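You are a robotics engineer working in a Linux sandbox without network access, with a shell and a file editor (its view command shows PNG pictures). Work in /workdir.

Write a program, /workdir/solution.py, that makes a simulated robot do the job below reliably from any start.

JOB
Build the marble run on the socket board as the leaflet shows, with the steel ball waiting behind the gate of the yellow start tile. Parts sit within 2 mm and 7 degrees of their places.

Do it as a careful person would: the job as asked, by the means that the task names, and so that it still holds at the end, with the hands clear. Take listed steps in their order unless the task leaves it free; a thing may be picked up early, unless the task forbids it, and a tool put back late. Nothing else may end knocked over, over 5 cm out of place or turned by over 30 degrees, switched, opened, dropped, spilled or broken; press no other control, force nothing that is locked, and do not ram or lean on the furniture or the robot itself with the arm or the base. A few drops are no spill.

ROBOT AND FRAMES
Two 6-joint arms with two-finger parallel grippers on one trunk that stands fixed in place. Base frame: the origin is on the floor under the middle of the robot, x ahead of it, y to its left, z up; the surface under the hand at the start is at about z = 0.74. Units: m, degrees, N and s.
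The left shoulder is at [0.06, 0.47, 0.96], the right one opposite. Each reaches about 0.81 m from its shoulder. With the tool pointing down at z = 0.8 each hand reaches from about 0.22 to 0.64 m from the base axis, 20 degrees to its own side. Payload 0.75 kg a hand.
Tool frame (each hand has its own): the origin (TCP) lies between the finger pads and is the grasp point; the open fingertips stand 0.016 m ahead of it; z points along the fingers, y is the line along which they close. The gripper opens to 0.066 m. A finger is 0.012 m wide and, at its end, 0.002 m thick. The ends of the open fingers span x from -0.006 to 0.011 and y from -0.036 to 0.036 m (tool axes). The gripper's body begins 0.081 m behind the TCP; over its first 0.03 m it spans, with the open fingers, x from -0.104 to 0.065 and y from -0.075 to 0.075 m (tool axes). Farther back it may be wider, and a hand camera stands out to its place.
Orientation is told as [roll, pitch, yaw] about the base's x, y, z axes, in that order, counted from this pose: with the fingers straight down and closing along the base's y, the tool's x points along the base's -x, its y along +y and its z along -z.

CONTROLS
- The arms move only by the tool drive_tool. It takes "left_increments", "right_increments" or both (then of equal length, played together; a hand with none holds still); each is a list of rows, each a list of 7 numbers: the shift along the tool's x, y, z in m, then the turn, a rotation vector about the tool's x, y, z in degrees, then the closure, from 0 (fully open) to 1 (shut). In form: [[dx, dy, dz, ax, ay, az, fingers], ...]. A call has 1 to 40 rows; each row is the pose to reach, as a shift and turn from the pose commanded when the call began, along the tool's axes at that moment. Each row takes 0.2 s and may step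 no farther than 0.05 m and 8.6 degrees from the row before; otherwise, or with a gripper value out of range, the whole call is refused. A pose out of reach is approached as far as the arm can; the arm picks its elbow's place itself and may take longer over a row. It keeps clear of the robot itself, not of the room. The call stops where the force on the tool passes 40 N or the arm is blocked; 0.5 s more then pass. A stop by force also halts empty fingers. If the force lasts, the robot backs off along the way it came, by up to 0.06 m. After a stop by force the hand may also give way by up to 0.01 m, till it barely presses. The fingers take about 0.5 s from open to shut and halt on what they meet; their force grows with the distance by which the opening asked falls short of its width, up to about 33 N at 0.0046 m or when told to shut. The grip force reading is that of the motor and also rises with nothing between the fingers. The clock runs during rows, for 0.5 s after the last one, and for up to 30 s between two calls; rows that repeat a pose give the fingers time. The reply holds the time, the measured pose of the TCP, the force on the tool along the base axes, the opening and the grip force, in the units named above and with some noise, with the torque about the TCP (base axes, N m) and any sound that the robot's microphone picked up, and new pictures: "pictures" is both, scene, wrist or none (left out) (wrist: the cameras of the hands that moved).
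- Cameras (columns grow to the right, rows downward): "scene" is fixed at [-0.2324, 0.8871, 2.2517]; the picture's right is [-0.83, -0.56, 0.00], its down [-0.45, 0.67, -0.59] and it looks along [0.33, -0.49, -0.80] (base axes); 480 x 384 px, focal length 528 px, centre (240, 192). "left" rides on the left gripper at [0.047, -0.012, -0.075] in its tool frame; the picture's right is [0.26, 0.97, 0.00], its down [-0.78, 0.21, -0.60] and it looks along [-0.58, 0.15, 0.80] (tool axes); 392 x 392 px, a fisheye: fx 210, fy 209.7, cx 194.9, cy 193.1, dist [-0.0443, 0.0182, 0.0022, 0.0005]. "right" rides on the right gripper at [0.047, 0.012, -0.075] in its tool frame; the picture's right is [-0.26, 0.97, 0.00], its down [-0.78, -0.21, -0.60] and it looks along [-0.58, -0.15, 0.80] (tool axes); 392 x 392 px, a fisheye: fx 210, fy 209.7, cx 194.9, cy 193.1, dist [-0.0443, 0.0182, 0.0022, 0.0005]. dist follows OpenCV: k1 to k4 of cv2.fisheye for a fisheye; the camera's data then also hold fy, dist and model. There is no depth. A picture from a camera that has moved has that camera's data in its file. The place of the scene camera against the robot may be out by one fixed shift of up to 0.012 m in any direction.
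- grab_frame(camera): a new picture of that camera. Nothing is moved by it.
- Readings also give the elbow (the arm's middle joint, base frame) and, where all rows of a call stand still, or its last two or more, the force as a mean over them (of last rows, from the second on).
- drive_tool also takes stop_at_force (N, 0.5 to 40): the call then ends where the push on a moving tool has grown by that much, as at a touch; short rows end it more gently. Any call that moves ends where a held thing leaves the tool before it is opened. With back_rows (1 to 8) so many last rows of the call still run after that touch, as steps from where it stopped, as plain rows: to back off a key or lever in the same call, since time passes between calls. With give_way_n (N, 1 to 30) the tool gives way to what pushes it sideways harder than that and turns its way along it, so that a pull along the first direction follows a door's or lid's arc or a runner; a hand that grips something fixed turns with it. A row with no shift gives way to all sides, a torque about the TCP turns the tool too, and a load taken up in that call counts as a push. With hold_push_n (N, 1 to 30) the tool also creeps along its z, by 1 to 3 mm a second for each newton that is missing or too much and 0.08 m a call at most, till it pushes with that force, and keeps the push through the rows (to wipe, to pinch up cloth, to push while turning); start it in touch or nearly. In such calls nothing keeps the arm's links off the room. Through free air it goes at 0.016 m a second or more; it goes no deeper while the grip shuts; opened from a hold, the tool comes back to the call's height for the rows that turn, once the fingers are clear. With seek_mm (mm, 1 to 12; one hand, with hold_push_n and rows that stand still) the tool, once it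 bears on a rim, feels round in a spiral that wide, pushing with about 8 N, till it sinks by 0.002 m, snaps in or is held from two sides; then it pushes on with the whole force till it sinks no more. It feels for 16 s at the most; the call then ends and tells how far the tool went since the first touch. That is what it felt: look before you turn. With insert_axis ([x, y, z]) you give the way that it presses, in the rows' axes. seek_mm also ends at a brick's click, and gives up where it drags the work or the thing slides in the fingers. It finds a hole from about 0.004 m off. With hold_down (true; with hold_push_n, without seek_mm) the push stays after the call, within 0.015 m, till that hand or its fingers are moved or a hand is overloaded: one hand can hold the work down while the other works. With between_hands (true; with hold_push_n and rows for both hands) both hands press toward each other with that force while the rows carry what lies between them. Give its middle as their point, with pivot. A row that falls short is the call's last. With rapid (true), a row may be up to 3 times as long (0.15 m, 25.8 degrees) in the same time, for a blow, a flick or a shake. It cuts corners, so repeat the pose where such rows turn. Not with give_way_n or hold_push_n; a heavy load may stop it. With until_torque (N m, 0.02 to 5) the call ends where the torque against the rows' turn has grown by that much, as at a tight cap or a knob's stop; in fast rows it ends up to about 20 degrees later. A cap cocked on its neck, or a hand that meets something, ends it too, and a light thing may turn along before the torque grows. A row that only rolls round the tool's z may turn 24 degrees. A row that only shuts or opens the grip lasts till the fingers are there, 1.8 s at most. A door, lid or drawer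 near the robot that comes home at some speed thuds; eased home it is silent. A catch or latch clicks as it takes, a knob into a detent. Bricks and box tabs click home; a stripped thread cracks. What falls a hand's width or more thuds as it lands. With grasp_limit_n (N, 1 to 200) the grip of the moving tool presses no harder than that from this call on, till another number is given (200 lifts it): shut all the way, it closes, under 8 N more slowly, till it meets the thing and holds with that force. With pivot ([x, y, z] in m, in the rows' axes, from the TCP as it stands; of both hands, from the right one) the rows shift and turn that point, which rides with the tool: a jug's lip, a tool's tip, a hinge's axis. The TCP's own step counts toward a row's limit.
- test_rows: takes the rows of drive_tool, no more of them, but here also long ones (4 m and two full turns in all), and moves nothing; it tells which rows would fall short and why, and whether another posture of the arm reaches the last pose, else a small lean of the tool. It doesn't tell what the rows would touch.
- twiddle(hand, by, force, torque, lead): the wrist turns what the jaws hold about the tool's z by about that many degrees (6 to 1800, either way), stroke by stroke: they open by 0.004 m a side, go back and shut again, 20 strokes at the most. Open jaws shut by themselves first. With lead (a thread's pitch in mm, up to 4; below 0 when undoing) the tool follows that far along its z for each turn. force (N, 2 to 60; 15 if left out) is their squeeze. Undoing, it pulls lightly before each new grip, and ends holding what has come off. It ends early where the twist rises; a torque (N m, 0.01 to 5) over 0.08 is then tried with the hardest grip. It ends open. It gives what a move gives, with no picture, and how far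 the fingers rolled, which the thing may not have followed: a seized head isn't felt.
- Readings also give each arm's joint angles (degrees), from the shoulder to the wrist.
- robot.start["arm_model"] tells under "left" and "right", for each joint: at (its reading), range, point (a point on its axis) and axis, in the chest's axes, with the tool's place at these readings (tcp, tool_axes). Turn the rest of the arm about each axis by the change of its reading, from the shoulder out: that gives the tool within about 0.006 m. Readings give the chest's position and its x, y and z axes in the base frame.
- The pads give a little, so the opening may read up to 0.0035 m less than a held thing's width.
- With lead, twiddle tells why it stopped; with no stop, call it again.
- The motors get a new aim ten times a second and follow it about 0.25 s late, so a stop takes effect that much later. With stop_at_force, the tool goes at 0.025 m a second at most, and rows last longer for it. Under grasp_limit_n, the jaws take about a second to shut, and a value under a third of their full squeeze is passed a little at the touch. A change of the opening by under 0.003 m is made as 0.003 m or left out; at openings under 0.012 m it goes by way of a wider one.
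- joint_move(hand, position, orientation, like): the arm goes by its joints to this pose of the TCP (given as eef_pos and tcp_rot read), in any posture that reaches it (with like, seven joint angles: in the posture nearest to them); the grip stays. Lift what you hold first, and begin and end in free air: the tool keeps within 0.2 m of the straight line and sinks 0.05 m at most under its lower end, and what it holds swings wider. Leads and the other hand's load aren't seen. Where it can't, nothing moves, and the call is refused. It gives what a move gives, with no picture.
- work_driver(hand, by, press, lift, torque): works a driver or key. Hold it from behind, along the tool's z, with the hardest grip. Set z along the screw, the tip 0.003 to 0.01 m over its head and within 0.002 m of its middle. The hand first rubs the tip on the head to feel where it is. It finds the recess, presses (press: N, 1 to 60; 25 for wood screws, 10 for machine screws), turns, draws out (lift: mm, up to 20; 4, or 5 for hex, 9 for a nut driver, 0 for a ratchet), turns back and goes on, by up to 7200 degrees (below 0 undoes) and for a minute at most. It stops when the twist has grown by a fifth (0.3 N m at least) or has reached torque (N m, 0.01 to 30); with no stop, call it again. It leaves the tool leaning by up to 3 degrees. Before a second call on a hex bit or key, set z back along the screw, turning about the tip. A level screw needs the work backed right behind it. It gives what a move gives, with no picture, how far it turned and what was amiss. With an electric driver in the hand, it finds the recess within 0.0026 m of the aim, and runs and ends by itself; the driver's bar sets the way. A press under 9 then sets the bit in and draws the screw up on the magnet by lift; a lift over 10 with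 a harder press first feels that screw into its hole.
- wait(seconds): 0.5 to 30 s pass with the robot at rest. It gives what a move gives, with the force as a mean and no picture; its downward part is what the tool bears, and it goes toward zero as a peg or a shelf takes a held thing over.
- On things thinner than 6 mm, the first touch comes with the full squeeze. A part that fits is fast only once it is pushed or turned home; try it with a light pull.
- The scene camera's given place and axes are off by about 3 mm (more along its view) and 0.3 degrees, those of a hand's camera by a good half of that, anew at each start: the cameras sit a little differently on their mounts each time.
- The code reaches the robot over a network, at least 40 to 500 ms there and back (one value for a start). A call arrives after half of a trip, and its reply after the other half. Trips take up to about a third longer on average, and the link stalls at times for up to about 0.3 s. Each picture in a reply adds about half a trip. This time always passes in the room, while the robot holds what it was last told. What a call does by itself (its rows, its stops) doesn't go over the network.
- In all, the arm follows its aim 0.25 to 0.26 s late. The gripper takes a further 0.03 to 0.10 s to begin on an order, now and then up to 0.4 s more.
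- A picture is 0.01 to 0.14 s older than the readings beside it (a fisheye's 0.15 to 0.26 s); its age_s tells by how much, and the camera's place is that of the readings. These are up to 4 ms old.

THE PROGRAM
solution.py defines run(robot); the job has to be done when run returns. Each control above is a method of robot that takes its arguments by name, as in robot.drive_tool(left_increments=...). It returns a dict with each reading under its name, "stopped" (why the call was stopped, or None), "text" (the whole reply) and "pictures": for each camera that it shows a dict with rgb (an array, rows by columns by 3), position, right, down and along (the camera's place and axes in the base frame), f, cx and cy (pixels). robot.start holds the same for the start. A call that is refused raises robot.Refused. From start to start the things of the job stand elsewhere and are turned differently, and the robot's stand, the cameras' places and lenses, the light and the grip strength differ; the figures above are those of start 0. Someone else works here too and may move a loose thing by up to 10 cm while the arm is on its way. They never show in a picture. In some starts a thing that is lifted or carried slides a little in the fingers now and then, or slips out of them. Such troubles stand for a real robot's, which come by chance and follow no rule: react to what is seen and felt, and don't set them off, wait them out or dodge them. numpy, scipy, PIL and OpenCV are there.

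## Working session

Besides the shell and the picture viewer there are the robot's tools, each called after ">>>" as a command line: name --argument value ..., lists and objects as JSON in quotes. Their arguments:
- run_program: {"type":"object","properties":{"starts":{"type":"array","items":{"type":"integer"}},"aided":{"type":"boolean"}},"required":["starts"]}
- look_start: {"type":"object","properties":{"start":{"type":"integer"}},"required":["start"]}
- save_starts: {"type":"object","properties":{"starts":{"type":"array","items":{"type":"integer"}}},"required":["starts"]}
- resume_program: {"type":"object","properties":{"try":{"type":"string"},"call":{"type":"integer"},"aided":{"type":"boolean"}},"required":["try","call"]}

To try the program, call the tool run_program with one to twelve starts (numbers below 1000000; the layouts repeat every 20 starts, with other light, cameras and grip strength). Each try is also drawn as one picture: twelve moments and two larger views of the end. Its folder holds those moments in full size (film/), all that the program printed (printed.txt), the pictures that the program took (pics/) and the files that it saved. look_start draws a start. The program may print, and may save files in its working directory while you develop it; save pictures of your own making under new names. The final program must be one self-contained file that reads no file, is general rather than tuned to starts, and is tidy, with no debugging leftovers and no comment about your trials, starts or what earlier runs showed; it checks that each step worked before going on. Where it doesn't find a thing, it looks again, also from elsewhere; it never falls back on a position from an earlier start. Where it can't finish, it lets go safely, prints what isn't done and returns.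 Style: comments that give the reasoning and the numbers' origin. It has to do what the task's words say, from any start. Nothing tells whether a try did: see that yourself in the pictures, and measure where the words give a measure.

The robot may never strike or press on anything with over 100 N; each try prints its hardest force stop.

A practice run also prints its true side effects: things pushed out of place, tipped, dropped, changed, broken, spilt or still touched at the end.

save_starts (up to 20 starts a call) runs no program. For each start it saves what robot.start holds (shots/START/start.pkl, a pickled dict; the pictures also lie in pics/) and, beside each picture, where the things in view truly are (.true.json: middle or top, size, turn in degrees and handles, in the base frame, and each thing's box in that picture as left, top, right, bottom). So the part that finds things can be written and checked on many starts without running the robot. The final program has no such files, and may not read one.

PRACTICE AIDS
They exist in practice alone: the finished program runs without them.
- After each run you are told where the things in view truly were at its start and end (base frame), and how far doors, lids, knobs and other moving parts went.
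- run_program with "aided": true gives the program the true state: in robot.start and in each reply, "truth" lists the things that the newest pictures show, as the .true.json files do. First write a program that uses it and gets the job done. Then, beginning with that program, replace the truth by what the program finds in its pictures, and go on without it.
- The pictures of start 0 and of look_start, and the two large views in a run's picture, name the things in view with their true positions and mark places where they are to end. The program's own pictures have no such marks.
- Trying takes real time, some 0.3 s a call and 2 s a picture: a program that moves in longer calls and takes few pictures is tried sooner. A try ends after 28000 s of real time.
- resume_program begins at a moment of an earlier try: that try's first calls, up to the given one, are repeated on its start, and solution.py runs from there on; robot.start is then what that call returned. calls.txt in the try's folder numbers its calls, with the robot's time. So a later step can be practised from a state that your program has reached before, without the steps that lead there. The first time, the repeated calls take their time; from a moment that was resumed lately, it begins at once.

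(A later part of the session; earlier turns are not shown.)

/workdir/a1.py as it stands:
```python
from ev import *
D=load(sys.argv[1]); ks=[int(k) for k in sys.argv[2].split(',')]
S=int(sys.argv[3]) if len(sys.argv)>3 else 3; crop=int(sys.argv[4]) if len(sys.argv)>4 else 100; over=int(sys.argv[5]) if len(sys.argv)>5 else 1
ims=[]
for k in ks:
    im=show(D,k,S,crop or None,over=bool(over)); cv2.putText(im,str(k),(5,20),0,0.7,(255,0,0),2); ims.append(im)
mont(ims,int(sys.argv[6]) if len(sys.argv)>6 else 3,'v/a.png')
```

>>> run_program --starts '[23,46,47]'

```text
start 23: the program ran to its end; ended at 136 s after 84 calls; force stops 0; side effects: none; picture: runs/015_start23/film.png
truly, at the start (base frame, m): socket board middle [0.557, 0.11, 0.748], turned -95.0 degrees; teal riser middle [0.404, 0.477, 0.75], turned 74.0 degrees; teal riser middle [0.401, 0.343, 0.751], turned -150.0 degrees; teal riser middle [0.474, 0.487, 0.751], turned -170.0 degrees; teal riser middle [0.473, 0.353, 0.75], turned -108.0 degrees; teal riser middle [0.546, 0.459, 0.75], turned -106.0 degrees; teal riser middle [0.546, 0.371, 0.75], turned -78.0 degrees; teal riser middle [0.618, 0.459, 0.75], turned -95.0 degrees; teal riser middle [0.618, 0.371, 0.75], turned -66.0 degrees; yellow start tile middle [0.391, -0.297, 0.754], turned -14.0 degrees; white bend tile middle [0.482, -0.187, 0.751], turned 76.0 degrees; white bend tile middle [0.489, -0.295, 0.751], turned 11.0 degrees; orange catch tile middle [0.388, -0.189, 0.751], turned -124.0 degrees; short track rail middle [0.55, -0.187, 0.754], turned -89.0 degrees; long track rail middle [0.598, -0.238, 0.754], turned -89.0 degrees; short track rail middle [0.553, -0.291, 0.754], turned -89.0 degrees
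truly, at the end (base frame, m): socket board middle [0.557, 0.11, 0.748], turned -95.0 degrees; teal riser middle [0.401, 0.343, 0.751], turned -150.0 degrees; teal riser middle [0.474, 0.487, 0.751], turned -170.0 degrees; teal riser middle [0.473, 0.353, 0.75], turned -108.0 degrees; teal riser middle [0.546, 0.459, 0.75], turned -106.0 degrees; teal riser middle [0.546, 0.371, 0.75], turned -78.0 degrees; teal riser middle [0.618, 0.459, 0.75], turned -95.0 degrees; teal riser middle [0.618, 0.371, 0.75], turned -66.0 degrees; yellow start tile middle [0.391, -0.297, 0.754], turned -14.0 degrees; white bend tile middle [0.482, -0.187, 0.751], turned 76.0 degrees; white bend tile middle [0.489, -0.295, 0.751], turned 11.0 degrees; orange catch tile middle [0.388, -0.189, 0.751], turned -124.0 degrees; short track rail middle [0.55, -0.187, 0.754], turned -89.0 degrees; long track rail middle [0.598, -0.238, 0.754], turned -89.0 degrees; short track rail middle [0.553, -0.291, 0.754], turned -89.0 degrees; blue release key middle [0.379, -0.309, 0.767], slid to -0.0 (shut 0.0, open 0.005)
truly, parts that move: blue release key slides from 0 (shut) to 5 (open) mm: -0 at the start, -0 to -0 on the way, -0 at the end
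Trouble: the board has moved between two pictures
Trouble: the board has moved between two pictures
Trouble: the board has moved between two pictures
Trouble: the board has moved between two pictures
Not done: nothing is built
clock 136 calls 84 shots 36

start 46: the program ran to its end; ended at 996 s after 640 calls; force stops 0; side effects: none; picture: runs/015_start46/film.png
truly, at the start (base frame, m): socket board middle [0.498, 0.093, 0.748], turned 99.0 degrees; teal riser middle [0.352, 0.459, 0.75], turned -83.0 degrees; teal riser middle [0.352, 0.371, 0.75], turned -101.0 degrees; teal riser middle [0.427, 0.445, 0.75], turned -82.0 degrees; teal riser middle [0.424, 0.371, 0.75], turned -87.0 degrees; teal riser middle [0.496, 0.459, 0.75], turned -106.0 degrees; teal riser middle [0.496, 0.371, 0.75], turned -78.0 degrees; teal riser middle [0.572, 0.488, 0.751], turned 134.0 degrees; teal riser middle [0.581, 0.389, 0.75], turned -115.0 degrees; yellow start tile middle [0.366, -0.303, 0.754], turned -16.0 degrees; white bend tile middle [0.462, -0.197, 0.751], turned 74.0 degrees; white bend tile middle [0.458, -0.323, 0.751], turned -165.0 degrees; orange catch tile middle [0.368, -0.195, 0.751], turned -126.0 degrees; short track rail middle [0.53, -0.201, 0.754], turned -91.0 degrees; long track rail middle [0.575, -0.254, 0.754], turned -91.0 degrees; short track rail middle [0.528, -0.305, 0.754], turned -91.0 degrees
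truly, at the end (base frame, m): socket board middle [0.498, 0.093, 0.748], turned 99.0 degrees; teal riser middle [0.433, 0.174, 0.76], turned 36.0 degrees; teal riser middle [0.572, -0.048, 0.76], turned -21.0 degrees; teal riser middle [0.571, -0.048, 0.78], turned -82.0 degrees; teal riser middle [0.572, -0.048, 0.77], turned -81.0 degrees; teal riser middle [0.572, -0.048, 0.79], turned -22.0 degrees; teal riser middle [0.46, -0.004, 0.77], turned -84.0 degrees; teal riser middle [0.46, -0.004, 0.76], turned 98.0 degrees; teal riser middle [0.46, -0.004, 0.78], turned -146.0 degrees; yellow start tile middle [0.572, -0.048, 0.803], turned 159.0 degrees; white bend tile middle [0.433, 0.174, 0.77], turned -149.0 degrees; white bend tile middle [0.46, -0.004, 0.79], turned -88.0 degrees; orange catch tile middle [0.526, 0.249, 0.76], turned 41.0 degrees; short track rail middle [0.516, -0.028, 0.796], turned -19.0 degrees; long track rail middle [0.447, 0.086, 0.781], turned -78.0 degrees; short track rail middle [0.481, 0.21, 0.766], turned -139.0 degrees
Trouble: the long track rail is not seen in the fingers
Trouble: the long track rail is not seen in the fingers
clock 996 calls 640 shots 166

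start 47: the program ran to its end; ended at 1027 s after 644 calls; force stops 0; side effects: none; picture: runs/015_start47/film.png
truly, at the start (base frame, m): socket board middle [0.505, 0.029, 0.748], turned -93.0 degrees; teal riser middle [0.352, 0.409, 0.75], turned -83.0 degrees; teal riser middle [0.352, 0.321, 0.75], turned -101.0 degrees; teal riser middle [0.424, 0.409, 0.75], turned -70.0 degrees; teal riser middle [0.424, 0.321, 0.75], turned -87.0 degrees; teal riser middle [0.496, 0.409, 0.75], turned -106.0 degrees; teal riser middle [0.496, 0.321, 0.75], turned -78.0 degrees; teal riser middle [0.561, 0.432, 0.75], turned 1.0 degrees; teal riser middle [0.568, 0.321, 0.75], turned -66.0 degrees; yellow start tile middle [0.342, -0.344, 0.754], turned -18.0 degrees; white bend tile middle [0.442, -0.242, 0.751], turned 72.0 degrees; white bend tile middle [0.44, -0.35, 0.751], turned 7.0 degrees; orange catch tile middle [0.348, -0.236, 0.751], turned -128.0 degrees; short track rail middle [0.51, -0.248, 0.754], turned -93.0 degrees; long track rail middle [0.553, -0.302, 0.754], turned -93.0 degrees; short track rail middle [0.504, -0.351, 0.754], turned -93.0 degrees
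truly, at the end (base frame, m): socket board middle [0.505, 0.029, 0.748], turned -93.0 degrees; teal riser middle [0.461, 0.182, 0.76], turned -154.0 degrees; teal riser middle [0.551, -0.065, 0.76], turned -94.0 degrees; teal riser middle [0.462, 0.183, 0.79], turned -153.0 degrees; teal riser middle [0.461, 0.182, 0.77], turned -153.0 degrees; teal riser middle [0.562, 0.116, 0.77], turned -93.0 degrees; teal riser middle [0.562, 0.116, 0.78], turned -93.0 degrees; teal riser middle [0.462, 0.182, 0.78], turned -93.0 degrees; teal riser middle [0.562, 0.116, 0.76], turned -93.0 degrees; yellow start tile middle [0.462, 0.183, 0.803], turned -33.0 degrees; white bend tile middle [0.551, -0.065, 0.77], turned 28.0 degrees; white bend tile middle [0.562, 0.116, 0.79], turned 87.0 degrees; orange catch tile middle [0.444, -0.118, 0.76], turned -153.0 degrees; short track rail middle [0.513, 0.149, 0.796], turned 146.0 degrees; long track rail middle [0.556, 0.026, 0.781], turned -94.0 degrees; short track rail middle [0.498, -0.092, 0.766], turned -154.0 degrees
Trouble: the steel ball is no longer where it was seen
Trouble: no steel ball was found
Trouble: no steel ball was found
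Trouble: the steel ball is no longer where it was seen
Trouble: no steel ball was found
Trouble: no steel ball was found
Not done: the ball behind the gate
clock 1027 calls 644 shots 208
```

```bash
cd /workdir && python3 ev.py 015; python3 ev.py 015_start46 'tower 2|bend|2 to 3|recover|ball' | grep -v '^$' | sed 's/#[0-9]* trac [0-9]*\/[0-9]* \[[^]]*\];//g' | cut -c1-900 | head -60
```

```text
015_start23 
015_start46 r1/1:L0R25 r2/1:L0R25 r3/1:L0R25 r4/1:L0R25 r1/2:L15 r2/2:L15 r3/2:L15 r1/3:L0 start/1:R30 bend/2:R15 catch/4:R0L5 bend/3:R0L5 rail12:R11 rail23:R35TR40TR40 recover432:X[nan nan nan nan nan nan]X[nan nan nan nan nan nan]X[nan nan nan nan nan nan] recover472:X[nan nan nan nan nan nan]X[nan nan nan nan nan nan]X[nan nan nan nan nan nan] rail34:R5L10 ball:R30X[nan nan nan nan nan nan]
015_start47 r1/3:L0R20 r1/2:L15 r2/2:L15 r3/2:L15 r1/1:L0 r2/1:L0 r3/1:L0 r4/1:L0 bend/3:R20 bend/2:R0L15 catch/4:R0 start/1:R0L10 rail23:R30 rail34:R0 rail12:R0L10 ball:R15TTTTTT recover451: recover493: recover534:X[-0.5 0.3 -1.5 -0.1 10.1 0.9]X[nan nan nan nan nan nan] recover559: recover601:
== riser 1 of tower 2 t=275: #50 appr 102/102 [0.5 -2.2 0.6 -0.0 0.2 -3.6]; 
  LEG L15 final c0.6 n=187; #51 pick 76/87 [0.3 0.3 0.7 3.0 -0.9 0.8]; gap 44.0 held[0.7 0.1 0.3 2.8 -1.0 0.8]
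   #52 inse 71/87 [0.2 0.3 -0.0 0.0 -0.1 0.1]; B 209/237; LU1; #53 inse 75/86 [0.2 0.3 -0.2 -0.0 0.1 -0.8]; B 185/206; LU4; #54 inse 74/87 [0.3 0.3 -0.2 0.0 -0.3 0.7]; B 174/199; B 222/254; #55 chec 99/102 [0.2 -0.2 -0.0 0.3 -0.2 0.9]; CHECK True [0.2 -0.2 -0.0 0.3 -0.2 0.9] 
== riser 2 of tower 2 t=307: #56 appr 102/102 [1.5 -1.3 1.6 0.0 0.0 7.2]; 
  LEG L15 final c0.6 n=210; #57 pick 79/88 [0.2 -0.2 0.6 -0.6 0.3 0.3]; gap 44.0 held[1.8 -1.1 -0.3 -0.8 0.1 0.4]
   #58 inse 68/88 [0.1 -0.2 -0.1 -0.1 -0.2 -0.3]; B 221/249; LU2; #59 inse 76/88 [-0.0 -0.1 0.0 0.1 -0.2 -0.3]; B 183/205; B 247/282; #60 chec 93/102 [-0.5 -0.2 -0.1 0.4 0.0 -0.7]; CHECK True [-0.5 -0.2 -0.1 0.4 0.0 -0.7] 
== riser 3 of tower 2 t=331: #61 appr 99/102 [0.9 -1.6 0.9 -0.3 -0.0 -0.8]; 
  LEG L15 final c0.6 n=228; #62 pick 72/86 [0.6 -0.2 0.3 0.4 -0.6 0.2]; gap 44.0 held[0.2 -0.0 0.5 0.3 -0.4 0.2]
   #63 inse 66/86 [-0.2 0.2 0.1 0.3 0.5 -0.3]; B 210/237; LU5; #64 inse 68/86 [0.2 -0.0 -0.1 -0.1 -0.2 -0.3]; B 191/213; LU0; #65 inse 70/86 [-0.0 0.1 0.0 0.2 0.1 0.4]; B 188/215; B 245/275; #66 chec 93/102 [-0.3 -0.3 0.2 0.4 -0.1 -0.1]; CHECK True [-0.3 -0.3 0.2 0.4 -0.1 -0.1] 
== the white bend tile of tower 2 t=445: #83 appr 80/85 [-1.9 -0.5 -0.7 -0.3 0.6 0.5]; 
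  LEG R15 final c0.4 n=301; LU1; #84 pick 73/79 [-0.0 0.2 -0.3 0.3 0.2 -0.0]; gap 58.8 held[0.0 0.1 -0.5 0.0 0.1 -0.0]
   #85 inse 73/79 [-0.2 0.0 -0.3 -0.7 1.2 1.1]; B 130/132; LU1; #86 inse 75/79 [-0.1 -0.0 -0.1 0.8 -1.1 -1.1]; B 106/106; B 167/167; #87 chec 84/86 [-0.2 -0.7 0.7 0.2 -0.3 -1.3]; CHECK True [-0.2 -0.7 0.7 0.2 -0.3 -1.3] 
== the white bend tile of tower 3 t=520: #96 appr 71/71 [0.7 -0.1 1.2 0.5 0.1 0.3]; 
  LEG R0 relay c5.1 n=352; LU3; #97 pick 60/61 [0.3 -0.5 -0.0 0.3 -0.4 -0.0]; gap 58.8 held[1.9 -3.3 -0.9 0.0 -1.0 -0.0]
   #98 put_ 60/61 [0.0 -0.0 -0.2 0.1 -0.0 0.0]; #99 appr 66/67 [0.2 -0.3 0.9 -0.7 -0.2 -0.1]; 
  LEG L5 final c0.1 n=372; #100 pick 58/61 [-0.2 0.1 -0.2 0.8 0.2 -0.2]; gap 58.5 held[-0.5 -0.4 0.1 0.6 0.1 -0.4]
   #101 inse 56/65 [-0.2 -0.2 0.4 -0.5 -0.3 -0.1]; B 280/283; LU7; #102 inse 55/61 [-0.1 0.0 -0.0 -0.0 0.7 0.2]; B 247/263; LU0; #103 inse 55/61 [0.0 0.2 -0.2 -0.1 -0.5 -0.0]; B 269/282; B 316/323; #104 chec 67/67 [-0.6 -0.2 0.8 -0.7 0.2 0.5]; CHECK True [-0.6 -0.2 0.8 -0.7 0.2 0.5] 
== the rail from tower 2 to 3 t=614: #110 appr 82/104 [0.7 -0.8 0.4 -0.7 0.1 -0.0]; 
  LEG R35 final c3.1 n=416; #111 pick 63/77 [-0.8 0.2 1.3 -1.5 0.3 -0.4]; gap 12.2 held[-0.2 0.2 1.2 -1.6 0.1 -0.4]
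   #112 inse 55/75 [-2.2 0.4 0.9 -1.4 0.5 0.1]; B 193/219;   LU2; #113 inse 49/79 [-1.3 0.4 1.2 -0.5 -0.9 -0.2]; B 187/210;   LU2; #114 inse 45/79 [1.1 0.2 -0.1 0.1 -1.4 -0.2]; TROUBLE(n=432) the long track rail is not seen in the fingers; 
== recover432 t=652: B 521/545; B 199/236;   #116 chec 28/96 [1.8 1.8 -1.2 0.3 0.1 -0.4]; CHECK False [nan nan nan nan nan nan] B 214/249;   #117 chec 35/102 [-2.6 2.4 6.5 -4.4 1.6 0.0]; CHECK False [nan nan nan nan nan nan] B 252/258;   #118 chec 32/97 [-2.2 -0.4 2.3 0.9 1.7 -1.5]; CHECK False [nan nan nan nan nan nan] B 168/178;   #119 chec 52/60 [0.1 0.1 0.6 0.1 0.5 0.5]; CHECK True [0.1 0.1 0.6 0.1 0.5 0.5] B 193/193; #120 chec 74/75 [-0.3 -0.2 0.8 -0.6 -0.2 -1.3]; CHECK True [-0.3 -0.2 0.8 -0.6 -0.2 -1.3] B 70/70; #121 chec 80/81 [0.2 -0.2 0.1 -0.4 0.4 0.1]; CHECK True [0.2 -0.2 0.1 -0.4 0.4 0.1] 
== the rail from tower 2 to 3 t=694: #124 appr 77/104 [0.9 -0.3 0.8 -0.0 0.1 0.2]; 
  LEG R40 final c3.2 n=460; LU1; #125 pick 53/77 [-1.4 0.3 0.7 -1.9 0.2 -0.1]; gap 12.2 held[-1.1 0.3 0.1 -1.8 0.2 -0.1]
   #126 inse 51/77 [-1.6 0.4 0.5 0.0 0.4 0.3]; B 175/177;   LU1; #127 inse 44/78 [-0.3 0.2 0.6 0.6 -1.4 0.0]; TROUBLE(n=472) the long track rail is not seen in the fingers; 
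== recover472 t=742: B 538/553; B 191/218;   #129 chec 35/96 [-2.2 -1.3 3.2 -0.1 -0.0 -0.5]; CHECK False [nan nan nan nan nan nan] B 214/239;   #130 chec 37/93 [1.0 4.5 3.4 12.4 -15.1 -2.8]; CHECK False [nan nan nan nan nan nan] B 242/254;   #131 chec 32/80 [-0.1 -0.9 -7.2 -0.9 6.3 -4.2]; CHECK False [nan nan nan nan nan nan] B 150/163;   #132 chec 48/60 [0.0 -0.1 0.4 -0.2 0.2 0.4]; CHECK True [0.0 -0.1 0.4 -0.2 0.2 0.4] B 197/197; #133 chec 75/75 [-0.8 -0.0 0.8 -0.3 -0.6 -1.0]; CHECK True [-0.8 -0.0 0.8 -0.3 -0.6 -1.0] B 70/70; #134 chec 79/82 [0.1 -0.2 0.2 -0.3 -0.1 -0.1]; CHECK True [0.1 -0.2 0.2 -0.3 -0.1 -0.1] 
== the rail from tower 2 to 3 t=784: #137 appr 86/104 [0.4 -0.3 0.6 0.4 0.2 0.0]; 
  LEG R40 final c3.2 n=500; LU1; #138 pick 58/78 [-1.1 0.3 1.6 -2.0 0.3 -0.3]; gap 12.2 held[-0.8 0.2 0.6 -2.0 0.2 -0.3]
   #139 inse 49/77 [-1.0 0.3 0.3 -0.5 0.1 0.1]; B 175/176;   LU1; #140 inse 47/79 [-0.7 0.4 0.6 1.2 -1.2 -0.0]; B 181/211;   LU12!; #141 inse 49/79 [0.2 0.2 0.1 -0.6 -0.2 -0.1]; B 185/212;   LU1; #142 inse 48/79 [-0.4 0.2 0.1 1.6 -0.2 -0.1]; B 188/203;   B 245/255;   #143 chec 64/85 [2.0 -0.3 0.9 1.6 -1.1 0.7]; CHECK True [2.0 -0.3 0.9 1.6 -1.1 0.7] 
== the ball behind the gate t=933: #155 appr 17/24 [4.4 -1.7 0.0 0.0 0.0 0.0]; #156 appr 16/24 [-0.1 2.1 -0.0 -0.0 0.0 -0.0]; 
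  LEG R30 final c1.3 n=610; LU0; gap 11.1 held[-0.1 -0.7 -1.0 -0.1 0.1 -0.2]
   B 153/155;  LU2; B 178/186;  B 224/237;  #160 chec 13/24 [-1.0 -1.4 0.0 -0.0 -0.0 0.0]; CHECK False [nan nan nan nan nan nan] B 164/179;  #161 chec 17/24 [-1.7 -0.5 0.0 0.0 -0.0 0.0]; CHECK True [-1.7 -0.5 0.0 -0.0 0.0 -0.0] B 190/196;  #162 chec 19/24 [-1.7 0.1 0.0 -0.0 -0.0 0.0]; CHECK True [-1.7 0.1 0.0 -0.0 -0.0 -0.0] B 195/218;   #163 chec 57/68 [-0.4 -0.3 0.4 -1.1 -1.4 0.2]; CHECK True [-0.4 -0.3 0.4 -1.1 -1.4 0.2] B 213/224;   #164 chec 80/96 [0.5 -0.6 0.9 -1.3 0.1 0.4]; CHECK True [0.5 -0.6 0.9 -1.3 0.1 0.4] B 188/218;   #165 chec 46/60 [0.2 0.0 0.5 0.1 0.6 0.5]; CHECK True [0.2 0.0 0.5 0.1 0.6 0.5]
```

```bash
cd /workdir && python3 ev.py 015_start46 '2 to 3|3 to 4|ball' | grep -o '#[0-9]* trac [0-9]*/[0-9]* \[[^]]*\]\|LEG [^;]*;' | tail -42 | tr '\n' ' '; python3 a1.py 015_start46 111,112,114,140,142,143 2 0 1
```

```text
#113 trac 33/44 [0.1 0.2 0.1 0.0 0.0 -0.6] #113 trac 39/41 [0.0 -0.0 -0.0 -0.0 -0.0 -0.1] LEG R40 final c3.2 n=460; #126 trac 29/31 [0.2 -0.1 0.0 0.0 -0.0 -0.4] #126 trac 16/17 [-0.0 -0.0 0.0 0.0 0.0 -0.0] LEG R40 final c3.2 n=500; #139 trac 28/33 [-0.1 0.0 0.1 -0.0 0.0 -0.2] #139 trac 12/17 [0.0 -0.0 0.0 -0.0 0.0 0.1] #140 trac 29/36 [0.0 -0.0 0.1 -0.0 0.0 -1.7] #140 trac 37/43 [0.4 0.8 -0.0 -0.0 0.0 6.6] #141 trac 31/36 [0.0 -0.2 0.1 -0.0 0.0 -1.6] #141 trac 39/44 [0.1 -0.1 0.0 -0.0 0.0 0.1] #142 trac 30/36 [0.0 -0.1 0.1 0.0 0.0 -1.0] #142 trac 41/44 [0.1 -0.1 0.0 0.0 0.0 -0.0] #143 trac 26/30 [-0.2 0.1 0.1 -0.0 0.0 -1.4] #143 trac 60/63 [0.2 -0.1 0.0 -0.0 0.0 0.1] LEG R5 relay c6.1 n=536; LEG L10 final c0.6 n=551; #149 trac 20/21 [0.0 0.0 0.0 0.0 -0.0 -0.0] #149 trac 57/59 [0.1 0.0 -0.1 0.0 -0.0 -0.0] #150 trac 33/39 [1.9 0.7 0.1 0.0 -0.0 1.2] #150 trac 55/55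 [0.0 -0.0 -0.1 0.0 -0.0 0.1] #151 trac 41/42 [0.0 -0.0 0.0 0.0 0.0 -0.2] #151 trac 56/58 [0.0 -0.0 -0.1 0.0 -0.0 0.3] #152 trac 42/42 [0.1 0.4 0.0 -0.0 -0.0 -3.9] #152 trac 56/56 [0.0 -0.0 -0.1 0.0 -0.0 -0.1] #153 trac 40/41 [0.0 -0.0 -0.0 0.0 0.0 -0.2] #153 trac 57/57 [-0.0 -0.0 -0.1 0.0 -0.0 0.2] #154 trac 56/59 [0.1 0.1 0.1 0.0 -0.0 -1.0] #154 trac 54/58 [-0.1 -0.0 -0.1 0.0 -0.0 0.8] LEG R30 final c1.3 n=610; #158 trac 82/85 [-0.0 0.1 -0.1 -0.0 0.0 -0.1] #159 trac 68/73 [-0.1 -0.0 -0.0 -0.0 0.0 -0.0] #160 trac 90/96 [0.0 0.1 -0.0 -0.0 0.0 0.0] #161 trac 81/90 [0.1 -0.1 -0.1 0.0 -0.0 -0.1] #162 trac 93/96 [0.0 0.0 -0.0 -0.0 0.0 0.0] #163 trac 63/69 [-0.0 -0.0 0.1 -0.0 -0.0 -0.8] #163 trac 62/62 [-0.2 -0.1 -0.1 0.0 0.0 0.4] #164 trac 35/35 [-0.4 -0.2 0.0 -0.0 0.0 -1.9] #164 trac 66/67 [0.2 -0.1 0.0 -0.0 0.0 -0.2] #165 trac 56/58 [0.0 0.1 -0.0 0.0 0.0 0.2] #165 trac 57/59 [0.0 0.1 0.1 -0.0 0.1 -0.8] 
```

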